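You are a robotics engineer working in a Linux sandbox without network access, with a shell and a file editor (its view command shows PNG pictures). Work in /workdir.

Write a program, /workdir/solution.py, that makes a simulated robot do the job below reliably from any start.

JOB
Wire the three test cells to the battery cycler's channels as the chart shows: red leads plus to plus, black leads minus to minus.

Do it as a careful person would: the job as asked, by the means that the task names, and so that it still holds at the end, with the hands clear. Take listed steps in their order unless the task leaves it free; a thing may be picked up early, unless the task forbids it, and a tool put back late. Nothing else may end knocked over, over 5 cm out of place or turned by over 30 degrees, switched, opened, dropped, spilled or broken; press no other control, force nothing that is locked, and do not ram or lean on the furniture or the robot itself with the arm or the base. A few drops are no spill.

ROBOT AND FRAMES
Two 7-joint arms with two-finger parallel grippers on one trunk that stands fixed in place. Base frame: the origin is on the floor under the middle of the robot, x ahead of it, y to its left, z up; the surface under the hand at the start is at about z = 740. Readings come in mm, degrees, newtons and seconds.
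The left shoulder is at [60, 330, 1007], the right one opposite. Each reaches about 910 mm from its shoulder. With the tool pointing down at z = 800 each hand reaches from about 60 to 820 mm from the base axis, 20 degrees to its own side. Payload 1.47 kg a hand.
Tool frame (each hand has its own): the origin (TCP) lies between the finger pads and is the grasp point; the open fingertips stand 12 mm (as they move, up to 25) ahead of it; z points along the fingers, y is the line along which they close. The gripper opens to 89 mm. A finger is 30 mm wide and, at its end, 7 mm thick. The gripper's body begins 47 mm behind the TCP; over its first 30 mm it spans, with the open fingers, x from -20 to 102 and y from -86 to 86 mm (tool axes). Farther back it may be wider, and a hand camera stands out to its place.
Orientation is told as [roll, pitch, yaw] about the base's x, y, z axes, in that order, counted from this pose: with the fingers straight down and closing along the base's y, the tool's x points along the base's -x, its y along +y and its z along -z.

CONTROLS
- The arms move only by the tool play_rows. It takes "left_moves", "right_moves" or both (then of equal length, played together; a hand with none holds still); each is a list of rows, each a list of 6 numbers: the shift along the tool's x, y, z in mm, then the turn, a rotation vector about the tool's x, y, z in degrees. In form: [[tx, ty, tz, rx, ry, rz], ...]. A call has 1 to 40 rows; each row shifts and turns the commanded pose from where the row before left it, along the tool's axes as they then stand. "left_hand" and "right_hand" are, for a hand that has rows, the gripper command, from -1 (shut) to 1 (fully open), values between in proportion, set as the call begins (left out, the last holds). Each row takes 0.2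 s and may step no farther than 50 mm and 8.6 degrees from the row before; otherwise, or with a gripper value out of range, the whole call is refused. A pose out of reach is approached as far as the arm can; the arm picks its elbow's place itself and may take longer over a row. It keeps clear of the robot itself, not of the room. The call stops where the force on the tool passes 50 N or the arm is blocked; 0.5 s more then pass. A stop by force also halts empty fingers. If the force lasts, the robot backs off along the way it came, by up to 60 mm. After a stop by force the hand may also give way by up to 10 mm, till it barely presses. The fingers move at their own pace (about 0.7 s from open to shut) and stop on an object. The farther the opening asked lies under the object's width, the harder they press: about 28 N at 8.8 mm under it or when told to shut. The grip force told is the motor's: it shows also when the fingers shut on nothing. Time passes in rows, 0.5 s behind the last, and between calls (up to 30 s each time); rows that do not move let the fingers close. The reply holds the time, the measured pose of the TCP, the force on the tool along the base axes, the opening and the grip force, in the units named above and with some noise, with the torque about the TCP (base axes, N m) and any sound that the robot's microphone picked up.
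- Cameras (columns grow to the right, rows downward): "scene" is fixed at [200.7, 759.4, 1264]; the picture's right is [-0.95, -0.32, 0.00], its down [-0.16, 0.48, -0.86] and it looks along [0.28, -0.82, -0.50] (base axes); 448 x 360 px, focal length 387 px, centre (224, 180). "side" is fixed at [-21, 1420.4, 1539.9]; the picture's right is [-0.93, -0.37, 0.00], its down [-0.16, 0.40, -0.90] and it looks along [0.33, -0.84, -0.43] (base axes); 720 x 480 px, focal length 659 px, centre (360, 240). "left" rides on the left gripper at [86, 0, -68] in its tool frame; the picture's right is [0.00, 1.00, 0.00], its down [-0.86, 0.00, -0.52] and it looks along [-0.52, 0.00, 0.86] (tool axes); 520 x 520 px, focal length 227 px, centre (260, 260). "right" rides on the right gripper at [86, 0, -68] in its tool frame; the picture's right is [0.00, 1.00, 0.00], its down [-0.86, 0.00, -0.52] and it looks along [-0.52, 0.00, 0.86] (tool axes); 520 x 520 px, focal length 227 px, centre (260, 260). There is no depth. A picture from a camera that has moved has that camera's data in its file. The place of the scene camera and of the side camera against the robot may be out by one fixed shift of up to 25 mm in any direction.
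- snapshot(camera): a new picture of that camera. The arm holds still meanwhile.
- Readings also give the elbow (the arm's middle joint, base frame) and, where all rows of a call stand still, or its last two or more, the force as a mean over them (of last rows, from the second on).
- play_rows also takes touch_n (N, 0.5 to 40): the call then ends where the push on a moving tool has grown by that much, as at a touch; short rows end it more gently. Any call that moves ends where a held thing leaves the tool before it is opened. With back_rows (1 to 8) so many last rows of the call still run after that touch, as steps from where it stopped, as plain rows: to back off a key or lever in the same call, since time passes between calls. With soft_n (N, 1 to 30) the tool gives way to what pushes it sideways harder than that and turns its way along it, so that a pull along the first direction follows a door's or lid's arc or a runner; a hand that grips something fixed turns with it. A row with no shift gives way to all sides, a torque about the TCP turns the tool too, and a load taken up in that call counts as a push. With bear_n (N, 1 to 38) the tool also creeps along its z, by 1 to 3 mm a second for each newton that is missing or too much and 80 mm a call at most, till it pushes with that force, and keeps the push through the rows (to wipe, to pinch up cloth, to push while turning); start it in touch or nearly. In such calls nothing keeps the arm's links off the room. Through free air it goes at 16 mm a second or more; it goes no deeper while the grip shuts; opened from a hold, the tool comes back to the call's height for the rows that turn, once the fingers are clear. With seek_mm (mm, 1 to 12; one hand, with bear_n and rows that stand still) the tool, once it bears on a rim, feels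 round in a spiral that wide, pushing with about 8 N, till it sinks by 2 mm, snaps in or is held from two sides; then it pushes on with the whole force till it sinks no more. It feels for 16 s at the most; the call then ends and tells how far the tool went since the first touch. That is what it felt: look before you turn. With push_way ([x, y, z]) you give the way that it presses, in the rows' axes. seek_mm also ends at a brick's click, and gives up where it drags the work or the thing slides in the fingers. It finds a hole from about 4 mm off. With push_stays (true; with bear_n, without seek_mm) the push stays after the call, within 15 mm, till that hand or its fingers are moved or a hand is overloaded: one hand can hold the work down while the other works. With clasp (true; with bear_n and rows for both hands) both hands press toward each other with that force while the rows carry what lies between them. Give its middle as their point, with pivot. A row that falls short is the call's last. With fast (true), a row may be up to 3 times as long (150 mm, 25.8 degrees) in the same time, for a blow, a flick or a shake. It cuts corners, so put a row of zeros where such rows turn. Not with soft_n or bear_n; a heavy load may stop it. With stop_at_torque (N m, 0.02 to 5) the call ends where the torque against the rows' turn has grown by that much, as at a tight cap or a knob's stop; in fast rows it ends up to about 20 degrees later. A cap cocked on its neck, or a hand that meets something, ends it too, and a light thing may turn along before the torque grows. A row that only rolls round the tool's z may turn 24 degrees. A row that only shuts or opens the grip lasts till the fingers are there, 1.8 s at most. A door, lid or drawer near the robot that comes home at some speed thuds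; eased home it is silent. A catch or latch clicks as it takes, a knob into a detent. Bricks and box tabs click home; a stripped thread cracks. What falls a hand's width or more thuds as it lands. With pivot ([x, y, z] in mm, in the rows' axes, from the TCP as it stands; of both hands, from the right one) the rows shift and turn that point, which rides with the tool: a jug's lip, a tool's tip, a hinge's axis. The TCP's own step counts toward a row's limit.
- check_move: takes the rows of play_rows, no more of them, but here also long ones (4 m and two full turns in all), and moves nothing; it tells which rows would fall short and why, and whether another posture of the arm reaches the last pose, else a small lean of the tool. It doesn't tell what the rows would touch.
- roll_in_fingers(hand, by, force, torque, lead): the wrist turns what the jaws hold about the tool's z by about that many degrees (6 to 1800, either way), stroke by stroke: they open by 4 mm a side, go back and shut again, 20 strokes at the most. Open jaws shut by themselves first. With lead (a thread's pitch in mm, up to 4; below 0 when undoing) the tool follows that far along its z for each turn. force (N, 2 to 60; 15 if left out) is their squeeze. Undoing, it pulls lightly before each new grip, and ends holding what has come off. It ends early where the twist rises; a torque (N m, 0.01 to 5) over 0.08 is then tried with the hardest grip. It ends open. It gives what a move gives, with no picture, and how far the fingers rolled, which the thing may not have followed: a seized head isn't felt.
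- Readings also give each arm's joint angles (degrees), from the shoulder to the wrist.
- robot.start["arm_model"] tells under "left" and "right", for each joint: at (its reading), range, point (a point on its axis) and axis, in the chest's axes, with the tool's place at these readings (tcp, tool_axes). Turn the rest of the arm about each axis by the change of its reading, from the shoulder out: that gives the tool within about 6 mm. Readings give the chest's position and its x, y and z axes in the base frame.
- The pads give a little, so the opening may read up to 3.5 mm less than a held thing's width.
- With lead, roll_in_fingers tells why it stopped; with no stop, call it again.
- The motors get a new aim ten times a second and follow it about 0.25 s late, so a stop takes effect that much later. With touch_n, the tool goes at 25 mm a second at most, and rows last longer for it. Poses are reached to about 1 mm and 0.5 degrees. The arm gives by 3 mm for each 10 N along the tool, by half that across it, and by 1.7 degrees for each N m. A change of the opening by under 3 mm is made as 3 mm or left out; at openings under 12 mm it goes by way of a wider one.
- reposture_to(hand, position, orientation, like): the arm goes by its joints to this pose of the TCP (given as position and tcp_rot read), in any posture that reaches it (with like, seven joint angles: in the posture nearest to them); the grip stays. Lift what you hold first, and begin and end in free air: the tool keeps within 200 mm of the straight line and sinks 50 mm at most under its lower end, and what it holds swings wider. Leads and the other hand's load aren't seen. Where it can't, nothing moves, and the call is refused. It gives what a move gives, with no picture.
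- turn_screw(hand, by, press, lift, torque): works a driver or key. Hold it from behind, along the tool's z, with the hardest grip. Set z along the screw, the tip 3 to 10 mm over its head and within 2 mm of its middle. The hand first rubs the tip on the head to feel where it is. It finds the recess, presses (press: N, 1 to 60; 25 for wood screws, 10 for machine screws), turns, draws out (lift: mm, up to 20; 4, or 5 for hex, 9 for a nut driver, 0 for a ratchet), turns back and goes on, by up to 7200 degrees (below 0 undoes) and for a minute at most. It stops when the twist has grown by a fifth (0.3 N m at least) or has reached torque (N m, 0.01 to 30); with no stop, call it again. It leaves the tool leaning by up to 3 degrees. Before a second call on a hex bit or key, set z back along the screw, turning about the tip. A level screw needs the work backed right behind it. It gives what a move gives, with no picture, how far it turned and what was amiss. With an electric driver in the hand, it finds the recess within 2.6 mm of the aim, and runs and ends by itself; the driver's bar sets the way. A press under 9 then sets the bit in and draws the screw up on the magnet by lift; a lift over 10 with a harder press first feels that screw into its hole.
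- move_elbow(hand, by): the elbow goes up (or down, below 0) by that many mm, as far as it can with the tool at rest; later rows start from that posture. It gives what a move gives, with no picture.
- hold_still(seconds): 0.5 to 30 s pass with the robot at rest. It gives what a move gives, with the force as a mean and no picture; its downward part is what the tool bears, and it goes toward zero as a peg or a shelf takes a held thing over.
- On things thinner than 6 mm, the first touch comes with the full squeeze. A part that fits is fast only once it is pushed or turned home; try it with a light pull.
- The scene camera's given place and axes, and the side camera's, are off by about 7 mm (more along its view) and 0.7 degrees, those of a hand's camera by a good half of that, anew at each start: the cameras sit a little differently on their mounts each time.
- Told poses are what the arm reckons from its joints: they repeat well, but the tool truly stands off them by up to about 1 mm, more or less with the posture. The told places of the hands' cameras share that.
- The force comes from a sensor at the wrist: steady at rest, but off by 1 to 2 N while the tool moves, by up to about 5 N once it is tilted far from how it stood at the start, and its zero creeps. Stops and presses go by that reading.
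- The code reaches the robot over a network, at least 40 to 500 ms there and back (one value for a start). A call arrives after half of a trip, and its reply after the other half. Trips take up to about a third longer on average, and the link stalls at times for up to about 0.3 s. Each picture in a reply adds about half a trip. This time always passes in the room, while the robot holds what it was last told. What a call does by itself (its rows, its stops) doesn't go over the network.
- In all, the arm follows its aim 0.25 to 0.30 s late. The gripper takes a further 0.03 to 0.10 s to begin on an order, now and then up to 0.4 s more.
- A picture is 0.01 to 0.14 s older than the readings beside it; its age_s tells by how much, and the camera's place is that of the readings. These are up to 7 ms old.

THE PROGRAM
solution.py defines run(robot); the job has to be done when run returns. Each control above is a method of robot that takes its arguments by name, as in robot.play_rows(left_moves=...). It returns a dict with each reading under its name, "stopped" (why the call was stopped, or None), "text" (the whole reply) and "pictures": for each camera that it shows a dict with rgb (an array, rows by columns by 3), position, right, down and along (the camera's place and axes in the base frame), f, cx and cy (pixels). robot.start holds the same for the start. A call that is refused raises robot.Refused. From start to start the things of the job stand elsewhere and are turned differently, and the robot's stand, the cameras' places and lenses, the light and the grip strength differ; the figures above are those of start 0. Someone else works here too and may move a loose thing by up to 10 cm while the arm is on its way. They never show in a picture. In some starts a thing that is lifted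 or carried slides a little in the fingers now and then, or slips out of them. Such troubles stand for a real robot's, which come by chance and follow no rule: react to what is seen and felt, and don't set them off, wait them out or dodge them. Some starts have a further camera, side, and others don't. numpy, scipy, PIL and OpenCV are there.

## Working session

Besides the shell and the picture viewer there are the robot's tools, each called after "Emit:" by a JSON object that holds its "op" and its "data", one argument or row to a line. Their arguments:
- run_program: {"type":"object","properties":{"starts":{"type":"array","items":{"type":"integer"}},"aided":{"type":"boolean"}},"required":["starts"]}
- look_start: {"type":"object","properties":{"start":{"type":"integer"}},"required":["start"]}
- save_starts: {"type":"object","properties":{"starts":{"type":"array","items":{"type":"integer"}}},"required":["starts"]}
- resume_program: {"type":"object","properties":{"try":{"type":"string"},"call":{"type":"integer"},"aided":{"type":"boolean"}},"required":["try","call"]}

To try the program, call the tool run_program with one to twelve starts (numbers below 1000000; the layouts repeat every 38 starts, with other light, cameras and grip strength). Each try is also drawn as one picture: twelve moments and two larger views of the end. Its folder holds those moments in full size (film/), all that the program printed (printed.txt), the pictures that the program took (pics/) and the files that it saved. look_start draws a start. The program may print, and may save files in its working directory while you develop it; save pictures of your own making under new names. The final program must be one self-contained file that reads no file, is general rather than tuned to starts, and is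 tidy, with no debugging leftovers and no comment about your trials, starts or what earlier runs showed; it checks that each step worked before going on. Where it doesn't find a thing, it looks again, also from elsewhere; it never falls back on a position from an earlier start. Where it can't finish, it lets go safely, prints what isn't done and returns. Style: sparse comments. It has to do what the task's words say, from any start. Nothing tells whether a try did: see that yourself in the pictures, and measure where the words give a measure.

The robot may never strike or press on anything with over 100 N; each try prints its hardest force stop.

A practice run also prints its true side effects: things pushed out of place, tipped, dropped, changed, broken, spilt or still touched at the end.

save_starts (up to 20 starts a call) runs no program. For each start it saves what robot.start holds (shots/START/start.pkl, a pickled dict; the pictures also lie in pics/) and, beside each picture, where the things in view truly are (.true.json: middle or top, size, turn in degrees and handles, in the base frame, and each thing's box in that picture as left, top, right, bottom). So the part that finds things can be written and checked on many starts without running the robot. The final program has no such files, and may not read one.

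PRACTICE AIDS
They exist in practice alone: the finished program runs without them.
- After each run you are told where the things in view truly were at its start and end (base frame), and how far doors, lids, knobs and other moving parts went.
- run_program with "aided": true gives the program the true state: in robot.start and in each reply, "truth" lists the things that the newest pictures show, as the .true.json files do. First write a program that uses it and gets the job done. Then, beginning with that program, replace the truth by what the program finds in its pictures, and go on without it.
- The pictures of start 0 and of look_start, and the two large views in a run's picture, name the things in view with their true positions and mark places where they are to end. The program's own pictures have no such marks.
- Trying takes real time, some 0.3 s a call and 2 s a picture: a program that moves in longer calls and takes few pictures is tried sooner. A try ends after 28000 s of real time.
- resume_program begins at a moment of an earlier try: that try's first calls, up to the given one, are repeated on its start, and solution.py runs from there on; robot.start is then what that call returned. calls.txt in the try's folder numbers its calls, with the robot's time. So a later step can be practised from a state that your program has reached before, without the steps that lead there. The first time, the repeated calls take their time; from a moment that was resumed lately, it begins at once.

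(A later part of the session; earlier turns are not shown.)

View /workdir/view/a.png

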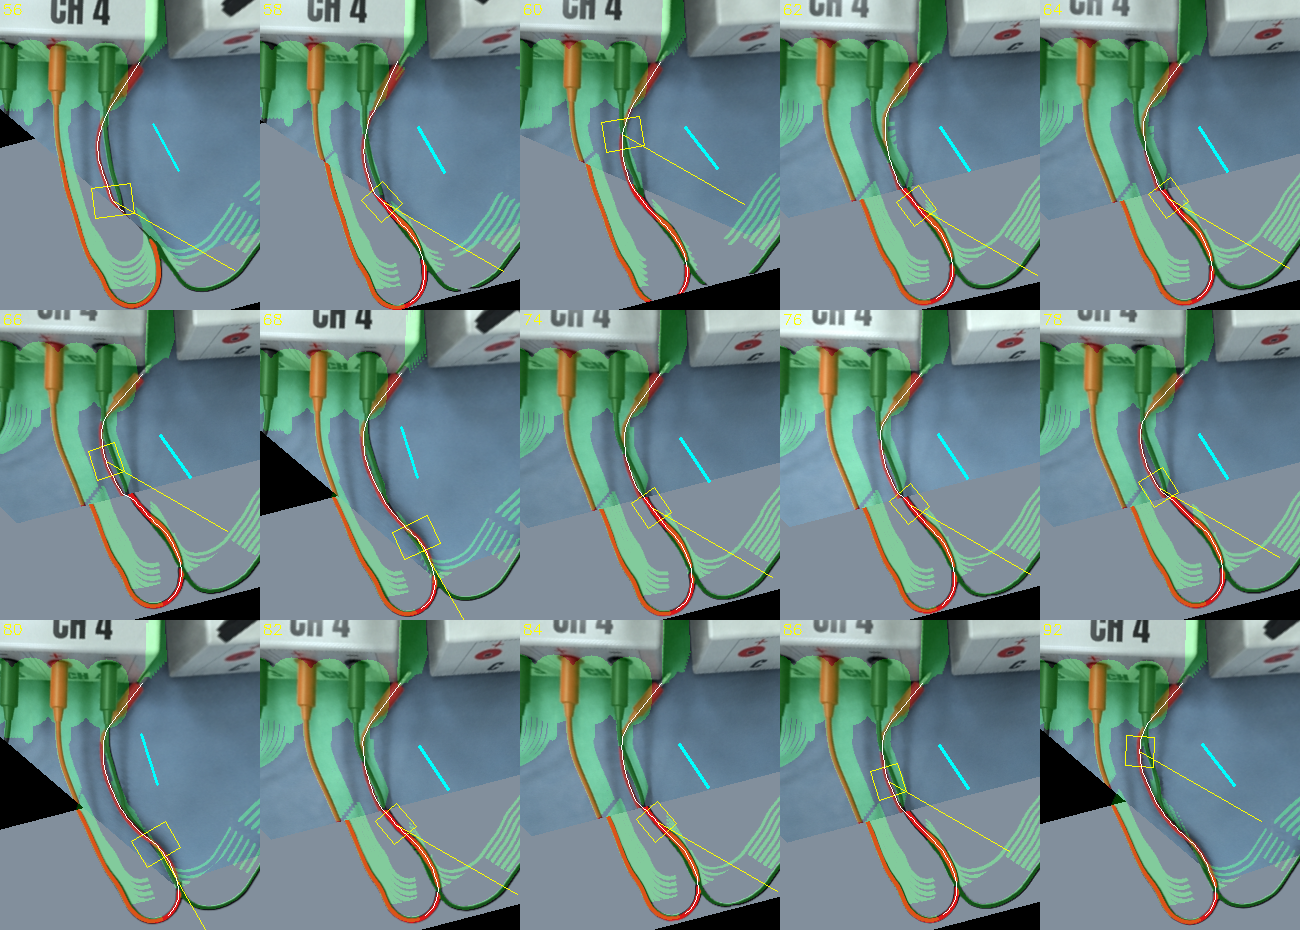

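```bash
cd /workdir; awk '$2>612 && $2<630' runs/025_start101/calls.txt; grep -n "^\[(" runs/025_start101/notes.txt; python3 dev/t38.py 025_start101 025_start101 440 -280 54 55 56 >/dev/null; python3 - <<'E'
import cv2
im=cv2.imread('/workdir/view/a.png')[:,:660];cv2.imwrite('/workdir/view/a.png',cv2.resize(im,None,fx=2,fy=2,interpolation=cv2.INTER_CUBIC))
E
grep -A1 "SHIFT\|^drawn" runs/025_start25/notes.txt | sed 's/ M \[[^]]*\]//; s/746.5//g' | tr -s ' ' | cut -c1-170 | tail -14; cat dev/e9.py | head -30
```

```text
330 613.9 s play_rows
331 615.4 s play_rows
332 616.8 s hold_still
333 617.2 s snapshot
334 620.3 s play_rows
335 621.6 s hold_still
336 622.0 s snapshot
337 625.2 s play_rows
338 626.6 s hold_still
339 627.1 s snapshot
340 628.1 s check_move
30:[('A', '3'), ('B', '1'), ('D', '4')] [612.8 185.9 789.8  17.5] [562.1 -89.7 790.7  -1.8] [ 569.5 -380.4  790.2    3.6] [ 2.1 -1.   1.6  0.   0.2 -0.4] [-0.6 -1.3  6.6 -0.4 -0.2  0.2]
SHIFT red [ 543.8 -241.9 ] -30.0 hold [ 407.3 -241.9 ] 45.0 14.0 152.0 37.5 goal [ 336.6 -312.6 ] 0.0 212.1 after [ 480.5 -263.5 ]
down 499.5 r [407.3, -243.1, 766.1] [-0.3, 0.1, 45.2] F [-0.7, -0.1, 0.2] w 13.7 0.0
--
drawn 502.9 r [404.4, -248.9, 775.6] [-0.6, -0.5, 45.0] F [2.4, 0.6, 0.4] w 3.6 27.9 stopped in row 1 (right hand): the force on the tool changed by as much as was asked;
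risen 511.9 r [405.6, -241.0, 878.4] [-0.2, -0.2, 45.4] F [-1.1, 0.3, -0.2] w 21.6 0.1
--
SHIFT red [ 542.8 -243.1 ] -37.6 hold [ 479.7 -210.7 ] -10.6 14.0 72.0 379.9 goal [ 409.7 -332. ] 0.0 483.6 after [ 469.6 -292. ]
down 526.1 r [481.3, -209.7, 772.8] [0.0, -0.4, -10.7] F [-0.1, 0.6, 3.7] w 13.3 0.0 stopped in row 5 (right hand): the force on the tool changed by as much as was asked;
--
SHIFT red [ 545.4 -243.6 ] -28.0 hold [ 460.1 -216.7 ] 11.0 14.0 92.0 142.9 goal [ 390.1 -338. ] 0.0 283.6 after [ 468.7 -290.2 ]
down 542.7 r [459.9, -217.6, 765.5] [0.2, -0.4, 11.1] F [-0.7, 0.2, 0.4] w 13.7 0.1 stopped in row 4 (right hand): the force on the tool changed by as much as was asked; 
--
drawn 550.9 r [393.3, -331.5, 774.8] [0.0, -0.5, 11.2] F [1.4, 2.1, 0.5] w 3.2 27.7 stopped in row 4 (right hand): the force on the tool changed by as much as was asked; 
risen 561.2 r [405.3, -310.9, 880.2] [-0.4, 0.0, 10.8] F [-0.8, 0.1, 0.0] w 22.3 0.0

def run(robot):
    job = Job(robot)
    def J(arm, tag=''):
        print(tag, arm.side[0], arm.position.round(), arm.angles.round(), 'q', arm.read('joint angles').round(), 'el', arm.read('elbow').round(), arm.reply['time_s'], [l[:170] for l in arm.reply['text'].split('\n') if not l.startswith(('left_', 'right_', 'chest', 'time_s')) and 'allow a turn' not in l])
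    job.park(job.arms[1])
    arm = job.arms[0]
    def repost(p, yaw, like):
        try:
            arm.reply = robot.reposture_to(hand=arm.side, position=p, orientation=[0, 0, yaw], like=like)
        except robot.Refused as e:
            print('refused', e)
        arm.relax(); J(arm, 'repost')
    def elbow(by):
        try:
            arm.reply = robot.move_elbow(hand=arm.side, by=by)
        except robot.Refused as e:
            print('refused', e)
        arm.relax(); J(arm, 'elbow %d' % by)
    arm.move([480, 250, 950], down(0)); J(arm)
    repost([480, 250, 950], 0, [-50, 15, 65, 115, -20, 65, -160])
    for k in range(2):
        arm.reply = robot.play_rows(left_moves=[[0] * 6] * 5); J(arm, 'zeros')
    arm.reply = robot.hold_still(seconds=2); J(arm, 'still')
    elbow(100)
    arm.move([480, 250, 900]); J(arm, 'down')
    arm.move([480, 250, 800], touch_n=6); J(arm, 'down slow')
    arm.move([480, 250, 880], touch_n=6); J(arm, 'up slow')
    elbow(100)
    arm.move([590, 270, 880], down(-16), touch_n=6); J(arm, 'carry')
```

View /workdir/view/a.png

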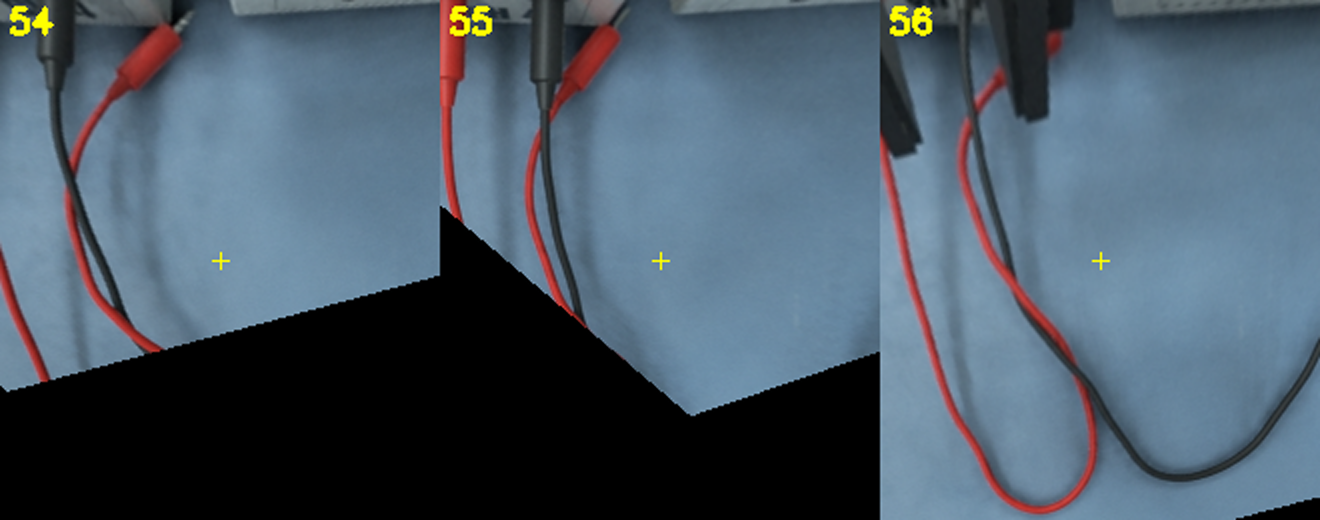

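```bash
cd /workdir; ls; ls dev; wc -l dev/p*.py; cat dev/build.sh
```

```text
dev
pics
runs
shots
solution.py
start0
view
base.py
blocked.py
build.sh
cal0.py
cal1.py
crop.py
dbg.py
e1.py
e2.py
e3.py
e4.py
e5.py
e6.py
e7.py
e8.py
e9.py
final_v1.txt
ik.py
ld.py
maps.py
mont.py
notes.sh
p1_vision.py
p2_new.py
p2_plugs.py
p2_v1.bak
p2b_chart.py
p3_motion.py
p3a_linkage.py
p4_plan.py
p5_019.bak
p5_job.py
p5_v1.bak
pinv.py
pm.py
scenes.py
show.py
slip.py
sol_012.py
sum.sh
t1.py
t10.py
t11.py
t12.py
t13.py
t14.py
t15.py
t16.py
t17.py
t18.py
t19.py
t2.py
t20.py
t21.py
t22.py
t23.py
t24.py
t25.py
t26.py
t27.py
t28.py
t29.py
t3.py
t30.py
t31.py
t32.py
t33.py
t34.py
t35.py
t36.py
t37.py
t38.py
t39.py
t4.py
t40.py
t41.py
t5.py
t6.py
t7.py
t8.py
t9.py
tilt.py
  310 dev/p1_vision.py
  193 dev/p2_new.py
  210 dev/p2_plugs.py
   67 dev/p2b_chart.py
  192 dev/p3_motion.py
   44 dev/p3a_linkage.py
   85 dev/p4_plan.py
  486 dev/p5_job.py
   42 dev/pinv.py
   12 dev/pm.py
 1641 total
cd /workdir
if [ "$1" = final ]; then cat dev/p1_vision.py dev/p2_plugs.py dev/p2b_chart.py dev/p3_motion.py dev/p4_plan.py dev/p5_job.py | grep -v '#DBG' > solution.py
else cat dev/p1_vision.py dev/p2_plugs.py dev/p2b_chart.py dev/p3_motion.py dev/dbg.py dev/p4_plan.py dev/p5_job.py > solution.py; fi
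python3 -c "import ast;ast.parse(open('/workdir/solution.py').read())"
```

```bash
cd /workdir; cat dev/p5_job.py
```

```text
# ---------------------------------------------------------------- the job

class Job:
    def __init__(self, robot):
        self.arms = [Arm(robot, "left"), Arm(robot, "right")]
        self.panels, self.leads, self.wiring = None, [], []
        self.expected, self.sightings, self.shown = {}, [], []
        self.resting_pose = None

    @property
    def sockets(self):
        return [socket for lead in self.leads for socket in lead.sockets]

    @property
    def filled(self):
        return [socket for socket in self.sockets if socket.plug]

    @property
    def loose(self):
        return [plug for lead in self.leads for plug in lead.loose]

    def use(self, arm):
        if arm is not self.arm:
            self.arm.go_home()
            self.arm = arm
        return arm

    def arm_for(self, place):
        """The arm in use if it reaches this far, else the nearer one."""
        return self.arm if self.arm.stretch(place) < ARM_REACH else min(self.arms, key=lambda arm: arm.stretch(place))

    # ------------------------------------------------------------ looking

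    def find_boxes(self):
        for place, pitch in (([380, 0, 1040], -15), ([330, 40, 1060], -22), ([400, -40, 1090], -15), ([330, 0, 980], -25)):
            self.arm.travel(place, [0, pitch, 0])
            if panels := find_panels(self.arm.look()):
                return panels
        raise Trouble("the cycler and the two cell holders weren't found")

    def calibrate_camera(self):
        arm = self.arm
        panels = [self.panels[1 - arm.sign], self.panels[1]]
        middle = (panels[0].pose[:3] + panels[1].pose[:3]) / 2
        poses = [((-110, 0, 90), (0, -30, 0)), ((-90, 60, 70), (0, -10, -25)), ((-90, -60, 70), (0, -10, 25)),
                 ((-70, 0, 75), (20, 0, 0)), ((-70, 0, 75), (-20, 0, 0))]
        arm.travel([380, 0, 1040], [0, -15, 0])
        views = [arm.look()]
        for shift in (0, -25):
            for offset, angles in poses:
                arm.travel(middle + offset + [shift, shift * arm.sign, 0], angles)
                views.append(arm.look())
            if calibrate(arm.camera, views, panels) < 0.5:
                return
        raise Trouble(f"the sockets couldn't be measured with the {arm.side} camera")

    def read_wiring(self):
        arm, cycler = self.arm, self.panels[1]
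        arm.rise(1000)
        for ahead, left, z in ((60, 0, 1020), (40, 70, 1020), (40, -70, 1020), (20, 0, 960), (90, 0, 1050)):
            arm.travel([cycler.pose[0] + ahead, cycler.pose[1] + left, z], [0, -50, 0])
            rows = read_chart(arm.look(), cycler)
            if len(rows) == len(dict(rows)) == len({channel for _, channel in rows}) == 3:
                return rows
        raise Trouble("the chart couldn't be read")

    def lookouts(self, backs):
        """Places over the table from which to look for plugs, at these distances before the boxes."""
        cycler = self.panels[1]
        for back, arm, aside in itertools.product(backs, self.arms, (60, 210, 360, 510)):
            face = np.interp(aside, [100, 260], [cycler.pose[0], self.panels[1 - arm.sign].pose[0]])
            yield arm, np.array([face - back, cycler.pose[1] + arm.sign * aside, LOOKOUT_Z])

    def look_down(self, arm, place, yaw=0.0):
        self.use(arm)
        inward = heading(yaw_of([450, 200 * arm.sign, 0] - place))
        for turn, shift in ((0, 0), (20, 0), (40, 30), (40, 70)):
            if arm.travel(place + shift * inward, down(yaw + arm.sign * turn), OPENING):
                break
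        return TableMap(arm.look(), self.panels, self.filled)

    def survey(self):
        for arm in self.arms:
            arm.go_home()
            arm.room = max(arm.room, table_end(arm.look(), arm.sign))
        note('room', *[arm.room for arm in self.arms]) #DBG
        self.panels = self.find_boxes()
        seen = []
        for arm in self.arms:
            self.use(arm)
            self.calibrate_camera()
            self.wiring = self.wiring or self.read_wiring()
            places = [place for taker, place in self.lookouts([85]) if taker is arm]
            seen += [plug for place in places for plug in self.look_down(arm, place).plugs()]
        for back in (45.0, 170.0, 250.0, None):
            sure = [plug for plug in seen if plug.score > 0.7]
            plugs = {colour: distinct(plug for plug in sure if plug.colour == colour)[:6] for colour in (RED, BLACK)}
            if all(len(found) == 6 for found in plugs.values()):
                break
            if back is None:
                raise Trouble("not all of the six leads were found")
            seen += [plug for lookout in self.lookouts([back]) for plug in self.look_down(*lookout).plugs()]
        for pole, (colour, sign) in enumerate(((RED, "+"), (BLACK, "-"))):
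            links = []
            for cell, channel in self.wiring:
                holder, place = divmod(CELLS.index(cell), 2)
                links.append([Socket(self.panels[2 * holder], 2 * place + pole, f"cell {cell} {sign}"),
                              Socket(self.panels[1], 2 * CHANNELS.index(channel) + pole, f"CH {channel} {sign}")])
            links.sort(key=lambda link: link[0].point()[1] + link[1].point()[1])
            self.leads += [Lead(pair, link) for pair, link in zip(pair_up(plugs[colour]), links)]
        for plug in self.loose:
            self.expect(plug, 15)

    def expect(self, plug, slack):
        """Notes that a plug should lie within about `slack` of its place, and that other plugs may have stirred."""
        self.expected.update({other: (other.centre, other.yaw, 15) for other in self.shown})
        self.expected[plug] = (plug.centre, plug.yaw, slack)
        self.sightings, self.shown = [], []

    def track(self, table):
        """Matches the loose plugs with all that has shown since anything was moved; returns those in this map."""
        def oddness(plug, sighting):
            centre, _, slack = self.expected[plug]
            return 1.5 * np.log1p((gap(centre, sighting.centre) / slack) ** 2) + 2 * np.log(slack)

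        def familiar(sighting):
            kin = (plug for plug in self.loose if plug.colour == sighting.colour)
            return any(gap(plug.centre, sighting.centre) < plug.leeway for plug in kin)

        found = [new for new in table.plugs() if new.score > 0.5 or familiar(new)]
        self.sightings = found + [old for old in self.sightings
                                  if not table.shows(old) and all(gap(old.centre, new.centre) > 12 for new in found)]
        matches = {}
        for colour in (RED, BLACK):
            known, seen = ([plug for plug in plugs if plug.colour == colour] for plugs in (self.loose, self.sightings))
            costs = np.reshape([oddness(*pair) for pair in itertools.product(known, seen)], (len(known), len(seen)))
            matches.update({known[i]: seen[j] for i, j in zip(*linear_sum_assignment(costs))
                            if seen[j].score > 0.6 or gap(self.expected[known[i]][0], seen[j].centre) < 120})
        for plug in self.loose:
            if plug in matches and gap(plug.centre, matches[plug].centre) > 20: note('moved', plug.colour, plug.centre, matches[plug].centre, matches[plug].yaw, matches[plug].score * 100) #DBG
            plug.centre, plug.yaw = (matches[plug].centre, matches[plug].yaw) if plug in matches else self.expected[plug][:2]
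        self.shown = list(matches)
        return [plug for plug in matches if matches[plug] in found]

    def missing(self, plug):
        """The plug until it has shown; then, if it has strayed, those near it that it might be mistaken for."""
        if plug not in self.shown:
            return [plug]
        strayed = gap(plug.centre, self.expected[plug][0]) > 25
        return [other for other in self.loose if strayed and other not in self.shown and other.lead is not plug.lead
                and other.colour == plug.colour and gap(other.centre, plug.centre) < 200]

    def hover(self, plug, ahead=40.0, left=0.0):
        arm = self.arm_for(plug.point(ahead / 2))
        yaw = arm.sign * np.clip(arm.sign * plug.yaw, -15, 40)
        place = plug.centre + ahead * heading(yaw) + left * heading(yaw + 90)
        return self.look_down(arm, at_height(place, HOVER_Z), yaw)

    def search(self, plug):
        """Maps from round where the plug was last seen, then from ever farther off."""
        for aside in ((20, 70), (20, -70), (-50, 0), (85, 0)):
            yield self.hover(plug, *aside)
        for arm, place in sorted(self.lookouts([50, 160, 270]), key=lambda lookout: gap(lookout[1], plug.centre)):
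            yield self.look_down(arm, place)

    def locate(self, plug):
        """A map from over the plug, wherever it has got to."""
        searches = {other: self.search(other) for other in self.loose}
        for attempt in range(4):
            aimed, above = plug.centre, self.hover(plug)
            table, here = above, self.track(above)
            while (missing := self.missing(plug)) and (further := next(searches[missing[0]], None)):
                table, here = further, self.track(further)
            if plug not in self.shown:
                break
            if gap(plug.centre, aimed) < 30 and (plug in here or attempt > 0):
                return table if plug in here else above
        plug.leeway += 60
        raise Lost(f"a {plug.colour} plug wasn't found")

    def find_boxes_again(self):
        """Measures the boxes anew; one counts as moved only if its sockets look more as they should at the new place."""
        def agreement(panel):
            return len(refit(panel, view, range(panel.count))) - sum(looks_empty(view, panel, index) for index in filled)

        try:
            rivals = self.find_boxes()
        except Trouble:
            rivals = self.panels
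        for panel, rival in zip(self.panels, rivals):
            before = panel.pose.copy(); note('AGAIN', rival.pose - panel.pose) #DBG
            moved = gap(rival.pose, panel.pose) > 12 or abs(rival.yaw - panel.yaw) > 5
            view = self.face_view(rival if moved else panel)
            filled = [socket.index for socket in self.filled if socket.panel is panel]
            panel.pose = max([panel, rival] if moved else [panel], key=agreement).pose
            note('REFIT', panel.pose - before) #DBG

    def face_view(self, panel):
        place = at_height(panel.point(0, 0, 60), LOOKOUT_Z)
        self.use(self.arm_for(place)).travel(place, down(panel.yaw))
        return self.arm.look()

    # ------------------------------------------------------------ picking up

    def hand_fits(self, place, yaw):
        """Whether the finger links and the camera stay off the boxes with the fingers on the table here."""
        outline = np.linspace(HAND_OUTLINE, np.roll(HAND_OUTLINE, 1, 0), 7)
        points = place + outline @ [heading(yaw), heading(yaw + 90)]
        return not any(panel.covers(points, 2.0).any() for panel in self.panels)

    def way_down(self, arm, hold):
        return [(at_height(hold.place, z), down(arm.wrist_yaw(hold.yaw))) for z in (HOVER_Z, GRASP_Z)]

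    def way_in(self, pose, socket):
        """The poses by which a plug that is held at this pose goes into a socket."""
        stops = [at_height(socket.point(out), z) for out, z in ((55, CARRY_Z), (55, SOCKET_Z + 20), (12, SOCKET_Z + 20))]
        return [(at_height(pose[0], CARRY_Z), pose[1])] + [(stop, down(socket.panel.yaw)) for stop in stops]

    def take(self, hold):
        """Lowers the open fingers and shuts them; returns the pin's tip in the tool frame, or None without a clean hold."""
        arm, angles = self.arm, down(self.arm.wrist_yaw(hold.yaw))
        self.expect(hold.plug, 20)
        arm.move(at_height(hold.place, CARRY_Z - 20), angles, via=[at_height(hold.place, HOVER_Z)], width=hold.opening)
        arm.relax()
        arm.lower(at_height(hold.place, GRASP_Z - (1 if hold.arc else 0)), angles)
        say(arm, 'down') #DBG
        # Fingertips that have come down on a cord still reach a barrel, but not another cord.
        if arm.position[2] > GRASP_Z + (1.8 if hold.arc else 3.5):
            return None
        self.resting_pose = (at_height(arm.aim, GRASP_Z), angles)
        arm.grip(0)
        say(arm, 'held') #DBG
        if not 1.5 < arm.width < BARREL_WIDTH + 1.5:
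            return None
        return np.array([-PIN_TIP - (hold.plug.centre - arm.position) @ heading(hold.yaw), 0.0, arm.position[2] - PLUG_Z])

    def holds_barrel(self):
        return abs(self.arm.width - BARREL_WIDTH) < 1.0

    def draw_cost(self, table, taker, hold, goal, turn, after):
        grip, shares = after.point(-GRIP_BACK), np.linspace(0.2, 1, 5)
        way = hold.place + shares[:, None] * (goal - hold.place)
        if not all(self.hand_fits(place, hold.yaw + share * turn) for place, share in zip(way, shares)):
            return np.inf
        # A bent cord springs back, so each further try draws farther and leaves more room.
        tries = min(len(hold.plug.tried), 4)
        cost = abs(gap(goal, hold.place) - 25 * tries) / 4 + table.overlap(way, hold.yaw, (-16, 16, 17)).mean() / 4
        crowding = sum(table.overlap(grip, after.yaw, area, unseen=1.0) for area in ((-16, 16, 19), PIN_LANE))
        cost += crowding / (4 if hold.arc else 1)
        cost += table.overlap(grip, after.yaw, (-30, 50, 32 + 10 * tries)) / 6 + abs(after.yaw) / 2
        cost += 200 * (not self.hand_fits(after.point(30), after.yaw))
        cost += 10 * max(taker.stretch(grip) - ARM_REACH + 25, 0)
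        for socket in hold.plug.lead.sockets:
            cost += 3 * max(gap(goal, socket.point(44)) + hold.arc - CORD_LENGTH + 20, 0) * bool(socket.plug)
        face = min(panel.pose[0] for panel in self.panels)
        return cost + 3 * max(face - 240 - grip[0], face - 330 - goal[0], 0)

    def plan_draw(self, plug, table, taker):
        """The best (hold, goal, turn, plug afterwards) to draw a plug to a clear place where `taker` can pick it up."""
        arm, plans = self.arm, []
        spots = [(plug.point(ahead), plug.yaw, 0.0) for ahead in (-GRIP_BACK, -11, 6, 16, 24, -17, -24)]
        spots += [(point, yaw, BOOT_END + TRACE_STEP * i) for i, (point, yaw) in enumerate(table.cord(plug), 1)][2:-3:2]
        holds = [Hold(plug, place, along, skew, arc) for place, along, arc in spots for skew in (0, 20, -20, 40, -40, 180)]
        costs = {hold: hold.drawback + hold.blockage(table) for hold in holds if self.hand_fits(hold.place, hold.yaw)}
        for hold in sorted(costs, key=costs.get):
            if plans and costs[hold] > min(cost for cost, *_ in plans) + 10:
                break
            if any(hold.place is other.place for _, other, *_ in plans) or arm.foresee(*self.way_down(arm, hold)) is None:
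                continue
            draws = [(costs[hold] + self.draw_cost(table, taker, hold, *draw), hold, *draw) for draw in hold.draws()]
            plans += sorted(draws, key=lambda plan: plan[0])[:12:3]
        for cost, hold, goal, turn, after in sorted(plans, key=lambda plan: plan[0]):
            way = self.way_down(arm, hold)
            if cost < np.inf and arm.reaches(*way, (at_height(goal, GRASP_Z), way[-1][1] + down(turn))):
                note('SHIFT', plug.colour, plug.centre, plug.yaw, 'hold', hold.place, hold.yaw, hold.opening, hold.arc, float(hold.blockage(table)), 'goal', goal, turn, float(cost), 'after', after.centre); keep(table, plug, hold, goal, after) #DBG
                return hold, goal, turn, after
        raise Trouble(f"a {plug.colour} plug can't be reached")

    def draw(self, hold, goal, turn, after):
        """Draws what the fingers hold over the table; returns whether it got to the goal."""
        arm, plug = self.arm, hold.plug
        arm.move(at_height(arm.aim, GRASP_Z + 7), touch_n=GUARD)
        arrived = arm.move(at_height(goal, arm.aim[2]), down(arm.wrist_yaw(hold.yaw) + turn), touch_n=GUARD)
        say(arm, 'drawn') #DBG
        if not arrived:
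            slack = min(gap(arm.aim, hold.place), 25.0)
            arm.move(arm.aim + slack * heading(yaw_of(hold.place - arm.aim)), touch_n=GUARD)
        share = gap(arm.aim, hold.place) / gap(goal, hold.place)
        plug.centre, plug.yaw = plug.centre + share * (after.centre - plug.centre), after.yaw
        self.expect(plug, 60 if hold.arc else 25)
        self.resting_pose = (at_height(arm.aim, GRASP_Z), arm.aim_angles)
        return arrived

    def let_go(self):
        """Sets down whatever the hand holds, opens it and lifts it clear."""
        arm = self.arm
        if self.resting_pose and arm.width > 1.5:
            position, angles = self.resting_pose
            if gap(arm.aim, position) > 5:
                arm.move(at_height(arm.aim, np.clip(CARRY_Z, arm.aim[2], arm.aim[2] + 45)), touch_n=GUARD)
                arm.move(at_height(position, arm.aim[2]), angles, touch_n=2 * GUARD)
            arm.lower(at_height(arm.aim, position[2] + 0.5))
        arm.grip(max(OPENING + 2, arm.width))
        if self.resting_pose:
            arm.move(at_height(arm.aim, HOVER_Z), touch_n=GUARD)
            say(arm, 'risen') #DBG
        else:
            arm.rise(HOVER_Z)
        self.resting_pose = None
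        arm.grip(FULLY_OPEN)  # sheds any cord that hangs on a pad
        arm.rise(HOVER_Z)

    def takers(self, plug, socket):
        """The arms that reach a socket, the one that is handier for this plug first."""
        def effort(arm):
            return max(arm.stretch([socket.point(20), plug.centre])) + 4 * max(-arm.sign * plug.yaw - 20, 0)

        arms = [arm for arm in self.arms if arm.foresee(*self.way_in(arm.home, socket), from_home=True) is not None]
        if not arms:
            raise Trouble(f"{socket.name} is out of reach")
        return sorted(arms, key=effort)

    def square_hold(self, plug, socket, table):
        """A hold from which the plug can go straight to its socket, with the arm for it in use, or None."""
        holds = [Hold(plug, plug.point(-back), plug.yaw, skew) for back in (GRIP_BACK, 11) for skew in (0, 15, -15)]
        in_lane = table.overlap(holds[0].place, plug.yaw, PIN_LANE)
        note('at', plug.colour, plug.centre, plug.yaw, 'blocked', float(holds[0].blockage(table)), float(in_lane)) #DBG
        for arm, hold in itertools.product(self.takers(plug, socket), holds):
            way = self.way_down(arm, hold)
            way += self.way_in(way[-1], socket)
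            if hold.blockage(table) + in_lane < 10 and self.hand_fits(hold.place, hold.yaw):
                if arm.foresee(*way) is not None and self.use(arm).reaches(*way):
                    return hold
        return None

    def pick_up(self, plug, socket):
        """Takes the plug by its barrel, clear of other cords; returns its pin's tip in the tool frame."""
        others = [other for other in self.loose if other is not plug]
        for attempt in range(7):
            taker = self.takers(plug, socket)[0]
            self.use(taker if taker.stretch(plug.centre) < ARM_REACH else self.arm_for(plug.centre))
            table = self.locate(plug)
            table.mark_clutter(plug, others)
            # A plug that keeps missing may lie tilted by its cord, so it is first laid down somewhere else.
            lies_well = attempt > 0 or socket.failures < 2
            if lies_well and (hold := self.square_hold(plug, socket, table)):
                tip = self.take(hold)
                if tip is not None and self.holds_barrel():
                    return tip
                say(self.arm, 'BAD GRIP') #DBG
            else:
                point, yaw = (table.cord(plug) or [(plug.point(-80), plug.yaw)])[-1]
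                table.extend(self.hover(Plug(plug.colour, point, yaw), ahead=20))
                table.mark_clutter(plug, others)
                hold, *draw = self.plan_draw(plug, table, taker)
                tip = self.take(hold)
                drawn = tip is not None and self.draw(hold, *draw)
                if drawn and lies_well and hold.suits_plugging() and self.holds_barrel():
                    if self.arm.reaches(*self.way_in(self.resting_pose, socket)):
                        return tip
            plug.tried.append(hold.place)
            self.let_go()
        raise Trouble(f"a {plug.colour} plug couldn't be got clear of the cords")

    # ------------------------------------------------------------ plugging in

    def carry(self, plug, position, angles=None, via=()):
        arm = self.arm
        arrived = arm.move(position, angles, via, touch_n=GUARD)
        if not arrived: say(arm, 'carry stop') #DBG
        if abs(arm.width - BARREL_WIDTH) > 1.5 or "left the" in (arm.reply["stopped"] or ""):
            if arm.width < 1.5:
                plug.centre, plug.yaw = at_height(arm.position, PLUG_Z), wrap(arm.angles[2])
                self.expect(plug, 60)
            raise Trouble(f"a {plug.colour} plug slipped")
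        if not arrived:
            raise Trouble(f"a {plug.colour} lead caught on something")

    def line_up(self, plug, socket, tip):
        """Carries the plug before its socket and measures that anew; returns where the tool is as the pin enters."""
        arm, panel = self.arm, socket.panel
        way, square = heading(panel.yaw), down(panel.yaw)
        mouth = at_height(socket.point(), SOCKET_Z + AIM_HIGH) - tool_axes(*square) @ tip
        self.carry(plug, at_height(arm.aim, CARRY_Z))
        self.carry(plug, mouth - 8 * way, square, via=[at_height(mouth - 18 * way, CARRY_Z), mouth - 16 * way])
        bore = find_bore(arm.look(), panel, socket.index)
        if bore is None:
            raise Trouble(f"{socket.name} didn't show ahead of the pin")
        note('bore', bore - socket.point(), 'tip', tip) #DBG
        shift = at_height(bore - socket.point(), 0.0)
        panel.pose[:3] += shift
        arm.relax()
        return mouth + shift

    def push_home(self, mouth, way):
        """Pushes the plug on till it has snapped in and bears firmly; returns whether it did."""
        arm = self.arm
        snapped = "snap" in arm.reply["text"]
        for depth in (24, 27, 30, 33):
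            free = arm.move(mouth + depth * way, step=3.0, touch_n=24.0)
            snapped |= "snap" in arm.reply["text"]
            push = -arm.read("contact_force") @ way
            say(arm, 'push %d %.1f' % (depth, (arm.position - mouth) @ way)) #DBG
            if not free or push > (10 if snapped else 26):
                break
        arm.move(arm.position, arm.angles)
        return snapped

    def plug_in(self, plug, socket, tip):
        arm, yaw = self.arm, socket.panel.yaw
        middle, way = self.line_up(plug, socket, tip), heading(yaw)
        # A plug that has slid in the fingers needs a new grip, so other aims are tried only after repeated misses.
        for left, up in ((0, 0), (0, 1.5), (0, -1.8), (1.5, 0), (-1.5, 0))[:5 if socket.failures > 1 else 1]:
            mouth = middle + left * heading(yaw + 90) + up * UP
            arm.move(mouth - 5.5 * way, down(yaw), step=3.0)
            arm.move(mouth + 9 * way, step=3.0, touch_n=11.0)
            say(arm, 'in %.1f' % ((arm.position - mouth) @ way)) #DBG
            if entered := (arm.position - mouth) @ way > 4.5:
                break
        if not (entered and self.push_home(mouth, way)):
            arm.move(mouth - 14 * way, step=3.0)
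            arm.look() #DBG
            raise Trouble(f"a plug didn't go home in {socket.name}")
        self.resting_pose, socket.plug = None, plug
        self.let_go()

    def wire(self):
        while step := next_step(self.leads):
            plug, socket = step
            while not socket.plug:
                note('=====', plug.colour, plug.centre, '->', socket.name, self.arm.reply['time_s']) #DBG
                try:
                    self.plug_in(plug, socket, self.pick_up(plug, socket))
                except Trouble as trouble:
                    print(f"Trouble with {socket.name}: {trouble}.")
                    note('TROUBLE', trouble) #DBG
                    self.let_go()
                    self.find_boxes_again()
                    socket.failures += 3 if isinstance(trouble, Lost) else 1
                    if isinstance(trouble, Lost) or socket.failures % 3 == 0:
                        break
            for other_end in plug.lead.loose if socket.plug else ():
                self.expect(other_end, 40)
                with contextlib.suppress(Lost):
                    self.locate(other_end)

    def emptied(self):
        """The sockets that were filled, but look empty."""
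        panels = sorted(self.panels, key=lambda panel: self.arm.stretch(panel.pose[:3]))
        views = {panel: self.face_view(panel) for panel in panels}
        return [socket for socket in self.filled if looks_empty(views[socket.panel], socket.panel, socket.index)]

    def inspect(self):
        """Looks at every socket again; returns whether all that were filled still are."""
        if emptied := self.emptied():
            self.find_boxes_again()
            emptied = self.emptied()
        for socket in emptied:
            print(f"The plug has come out of {socket.name}.")
            socket.plug.centre = at_height(socket.point(60), PLUG_Z)
            self.expect(socket.plug, 80)
            socket.plug = None
        return not emptied


def run(robot):
    job = Job(robot)
    try:
        job.survey()
        note(job.wiring, *[p.pose for p in job.panels], *[a.camera.correction for a in job.arms]) #DBG
        for _ in range(3):
            job.wire()
            if job.inspect():
                break
        undone = [socket.name for socket in job.sockets if not socket.plug]
        print(f"Not done: no plug in {', '.join(undone)}." if undone else "All three cells are wired.")
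    except (Trouble, robot.Refused) as trouble:
        print(f"Not done: {trouble}.")
        job.let_go()
    finally: dump([p.pose for p in job.panels or []]) #DBG
    job.find_boxes_again() #DBG
    final(job) #DBG
    job.arm.go_home()
```

```bash
cd /workdir; cat dev/p2_plugs.py
```

```text
# ---------------------------------------------------------------- plugs

class Plug:
    """A plug lying on the table: the middle of its barrel, and the way its pin points."""

    def __init__(self, colour, centre, yaw, score=1.0):
        self.colour, self.centre, self.yaw, self.score = colour, np.array([*centre[:2], PLUG_Z]), wrap(yaw), score
        self.lead, self.tried = None, []
        self.leeway = 15.0  # how far off a faint sighting still counts for it

    def point(self, ahead, left=0.0):
        ahead, left = (np.asarray(a, float)[..., None] for a in (ahead, left))
        return self.centre + ahead * heading(self.yaw) + left * heading(self.yaw + 90)


def gap(a, b):
    return float(np.linalg.norm((a - b)[..., :2]))


def distinct(plugs):
    """The best sighting of each plug, best first."""
    kept = []
    for plug in sorted(plugs, key=lambda p: -p.score):
        if all(np.linalg.norm(other.point([-12, 0, 12]) - plug.centre, axis=1).min() > 10 for other in kept):
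            kept.append(plug)
    return kept


def plug_pattern():
    """Points on and round a plug, as (ahead, left), with their weights for its colour and for metal."""
    barrel = np.arange(-15.5, 16, 2.2)
    parts = [(barrel, [-5, -2.5, 0, 2.5, 5], 0.9, 0.0),
             (barrel, [-10, -8, 8, 10], -0.35, 0.0),
             ([19, 21, 23], [-5.5, -3.5, 3.5, 5.5], -0.25, 0.0),
             ([20, 23, 26, 29, 32], [0], 0.0, 0.3),
             ([26, 29, 32], [-5, 5], 0.0, -0.3),
             ([-19, -21, -23], [-2, 0, 2], 0.2, 0.0),
             ([-26, -29, -32], [0], 0.1, 0.0),
             ([-21, -24, -27, -30], [-6, 6], -0.3, 0.0)]
    return np.array([[a, b, *np.divide(weights, len(ahead) * len(left))]
                     for ahead, left, *weights in parts for a in ahead for b in left])


class TableMap:
    """The table round a view's camera from straight above, at 1 mm a cell: where red and black things are."""

    def __init__(self, view, panels, filled, reach=240):
        self.view, self.filled, eye = view, filled, view.eye()[0]
        self.corner = eye[:2] - reach
        cells = np.stack(np.meshgrid(*[np.arange(2 * reach)] * 2, indexing="ij"), -1)
        self.points = points = np.dstack([cells + self.corner, np.full(cells.shape[:2], PLUG_Z)])
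        rgb = view.sample(points)
        self.boxes = np.any([panel.covers(points, margin=2.0) for panel in panels], 0)
        self.seen = ~np.isnan(rgb[..., 0]) & (view.project(points)[..., 1] < FINGERTIP_ROW) & ~self.boxes
        rgb[~self.seen] = 0
        rgb = cv2.GaussianBlur(rgb, (0, 0), 0.6)
        shade = rgb[..., 1:].mean(-1) + 5.0
        usual = np.median(shade[self.seen] if self.seen.any() else 5.0)
        table = ndimage.grey_closing(ndimage.median_filter(np.where(self.boxes, 0.85 * usual, shade), 5), size=43)
        tint, yellow = warmth(rgb), np.log((rgb[..., 1] + 5) / (rgb[..., 2] + 5))
        for image in (tint, yellow):
            image -= np.median(image[self.seen] if self.seen.any() else 0)
        self.bare = self.seen & (np.abs(tint) < 0.15)
        dark = (0.62 - shade / table + tint.clip(0, 0.22)) / 0.2
        self.solid = np.maximum(dark, (redness(rgb) - 0.25) / 0.1).clip(0, 1) * self.seen
        self.metal = (yellow / 0.08).clip(0, 1) * (1 - self.solid) * self.seen
        red = ((redness(rgb) - 0.08) / 0.17).clip(0, 1)
        self.maps = {RED: self.solid * red, BLACK: self.solid * (1 - red)}
        self.clutter, self.taken = None, self.boxes.astype(np.uint8)
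        for socket in filled:
            self.draw(self.taken, eye + (socket.point([0, 52]) - eye) * (eye[2] - PLUG_Z) / (eye[2] - SOCKET_Z), 14, 1)

    def at(self, image, points):
        cells = np.moveaxis(np.asarray(points)[..., :2] - self.corner, -1, 0)
        return ndimage.map_coordinates(image, cells, output=np.float32, order=1)

    def extend(self, other):
        """Fills in what only another map shows."""
        new = ~self.seen & (other.at(other.seen, self.points) > 0.99)
        for mine, theirs in zip((self.solid, *self.maps.values()), (other.solid, *other.maps.values())):
            mine[new] = other.at(theirs, self.points[new])
        self.seen |= new

    def best_fits(self, colour, centres, yaws):
        """For each centre, the best score of the plug pattern and its yaw."""
        pattern = plug_pattern()
        points = centres[:, None, None] + [pattern[:, :2] @ [heading(yaw)[:2], heading(yaw + 90)[:2]] for yaw in yaws]
        scores = sum(self.at(image, points[:, :, weights != 0]) @ weights[weights != 0]
                     for image, weights in zip((self.maps[colour], self.metal), pattern[:, 2:].T)) - 0.5
        return scores.max(1), np.asarray(yaws)[scores.argmax(1)]

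    def plugs(self):
        found = []
        for colour, image in self.maps.items():
            thick = ndimage.uniform_filter(image, 7)[::3, ::3] > 0.8
            seeds = (np.argwhere(thick) * 3 + self.corner)[:3000]
            scores, yaws = self.best_fits(colour, seeds, np.arange(0, 360, 12.0))
            while len(seeds) and scores.max() > 0.35:
                centre, yaw = seeds[scores.argmax()], yaws[scores.argmax()]
                scores[np.linalg.norm(seeds - centre, axis=1) < 8] = 0
                for step in (1.0, 0.4):
                    near = centre + step * np.array(list(itertools.product(range(-3, 4), repeat=2)))
                    score, turn = self.best_fits(colour, near, yaw + 2 * step * np.arange(-4, 5))
                    best = score > score.max() - 0.01
                    centre, yaw = near[best].mean(0), turn[best].mean()
                found.append(Plug(colour, centre, yaw, score.max()))
        found = [plug for plug in found if self.at(self.solid, plug.point(*np.mgrid[-14:15, -4:5])).mean() > 0.86]
        return [plug for plug in distinct(found) if plug.score > 0.4 and self.shows(plug)]

    def shows(self, plug):
        """Whether a plug there would lie on the table and show whole, too steeply for its shadow to blur its outline."""
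        sight = plug.centre - self.view.eye()[0]
        steep = abs(sight @ heading(plug.yaw + 90)) < -0.6 * sight[2] and np.linalg.norm(sight[:2]) < -0.85 * sight[2]
        sides = [plug.point(*np.mgrid[-30:31:2, side:side + 30:2]) for side in (-38, 8)]
        bare, box = (self.at(image, sides).mean((1, 2)) for image in (self.bare, self.boxes))
        on_table = min(*bare + box, bare.mean()) > 0.25 and self.at(self.taken, plug.point([0]))[0] < 0.5
        whole = self.at(self.seen | self.boxes, plug.point([-32, -32, 20, 20], [-8, 8, -8, 8])).min() > 0.9
        return steep and on_table and whole

    def cord(self, plug):
        """The plug's cord as far as it shows, traced back from the plug as (point, yaw toward the plug)."""
        point, yaw, path = plug.point(-BOOT_END), plug.yaw, []
        turns = np.arange(-24.0, 25.0, 3.0)
        for _ in range(int(CORD_LENGTH / 2 / TRACE_STEP)):
            rays = point - np.array([heading(yaw + turn) for turn in turns])[:, None] * np.arange(3.0, 14.0)[:, None]
            beside = 2.0 * np.array([heading(yaw + turn + 90) for turn in turns])[:, None]
            own = (2 * self.at(self.maps[plug.colour], rays) + self.at(self.solid, rays + beside)
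                   + self.at(self.solid, rays - beside) + self.at(self.solid, rays)).mean(1) / 5
            if own.max() < 0.25:
                break
            yaw += turns[np.argmax(own - 0.1 * (turns / 24) ** 2)]
            point = point - TRACE_STEP * heading(yaw)
            if np.linalg.norm(point - plug.centre) < 30:
                break
            path.append((point, yaw))
        return path

    def draw(self, image, points, thickness, value):
        cells = np.rint(np.asarray(points)[:, 1::-1] - self.corner[::-1]).astype(np.int32)
        cv2.polylines(image, [cells], False, value, thickness)

    def mark_clutter(self, plug, others):
        """Marks where a finger coming down might meet anything but this plug and its own cord.

        One picture doesn't tell a cord's height, so near filled sockets it counts at every height it may hang at.
        """
        foreign = (self.solid > 0.6).astype(np.uint8)
        self.draw(foreign, [plug.point(-BOOT_END), *[point for point, _ in self.cord(plug)]], 11, 0)
        foreign |= self.solid - self.maps[plug.colour] > 0.6
        self.draw(foreign, plug.point([-13, 9]), 22, 0)
        self.draw(foreign, plug.point([-BOOT_END, 32]), 11, 0)
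        foreign = cv2.morphologyEx(foreign, cv2.MORPH_OPEN, np.ones((2, 2), np.uint8)).astype(np.float32)
        clutter, eye = foreign.copy(), self.view.eye()[0]
        for other in others:
            self.draw(foreign, other.point([-22, 24]), 18, 0)
        hanging = np.zeros(foreign.shape, np.uint8)
        for socket in self.filled:
            self.draw(hanging, socket.point([0, 60]), 330, 1)
        for z in np.arange(PLUG_Z + 7, SOCKET_Z, 7):
            scale = (eye[2] - z) / (eye[2] - PLUG_Z)
            shift = (1 - scale) * (eye[:2] - self.corner)[::-1]
            raised = cv2.warpAffine(foreign, np.column_stack([scale * np.eye(2), shift]), foreign.shape)
            clutter = np.maximum(clutter, raised * hanging)
        for other in others:
            self.draw(clutter, other.point([-BOOT_END, 34]), 5, 1)
        for socket in self.filled:
            self.draw(clutter, socket.point([0, 25]), 44, 1)
            self.draw(clutter, socket.point([0, 60]), 8, 1)
        self.clutter = clutter

    def overlap(self, places, yaw, area, unseen=0.0):
        """The square mm of clutter in a (rear, front, half width) area set at each place; what isn't seen may count too."""
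        rear, front, half = area
        spots = np.mgrid[rear:front + 0.1:2, -half:half + 0.1:2].reshape(2, -1).T
        points = np.asarray(places)[..., None, :] + spots @ [heading(yaw), heading(yaw + 90)]
        return 4 * np.maximum(self.at(self.clutter, points), unseen and unseen * (1 - self.at(self.seen, points))).sum(-1)


class Hold:
    """A way to take a plug, or its cord `arc` behind it, with the hand turned by `skew` from the yaw `along` it."""

    def __init__(self, plug, place, along, skew, arc=0.0):
        self.plug, self.place, self.yaw, self.skew, self.arc = plug, place, along + skew, skew, arc
        self.ahead = (place - plug.centre) @ heading(plug.yaw)
        self.flip = 180.0 * (abs(skew) > 90)
        slant = abs(np.tan(np.radians(skew)))
        self.opening = (14.0 if arc else OPENING) + 30 * slant
        self.drawback = (20 + arc / 6 if arc else abs(self.ahead + GRIP_BACK) / 2) + 12 * slant + self.flip / 30

    def blockage(self, table):
        """The clutter under the open fingers, and more where this hold has been tried already."""
        repeats = sum(gap(self.place, place) < (20 if self.arc else 7) for place in self.plug.tried)
        return table.overlap(self.place, self.yaw, (-16, 16, self.opening / 2 + 9), unseen=0.5) + 60 * repeats

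    def suits_plugging(self):
        return not self.arc and abs(self.skew) <= 20 and GRIP_BACK - 1 < -self.ahead < 12

    def draws(self):
        """Ways to draw the plug with this hold, as (where the hand goes, its turn, the plug afterwards)."""
        plug, yaw = self.plug, wrap(self.yaw - self.flip)
        for way, length in itertools.product(range(0, 360, 15), (28, 40, 55, 75, 100, 140)):
            goal = self.place + length * heading(way)
            if not self.arc:
                new_yaw = np.clip(yaw, -12, 12)
                yield goal, new_yaw - yaw, Plug(plug.colour, goal - self.ahead * heading(new_yaw), new_yaw)
            elif gap(goal, plug.centre) > self.arc + 35:
                new_yaw = yaw_of(plug.centre - goal)
                yield goal, 0.0, Plug(plug.colour, goal + self.arc * heading(new_yaw), new_yaw)
```

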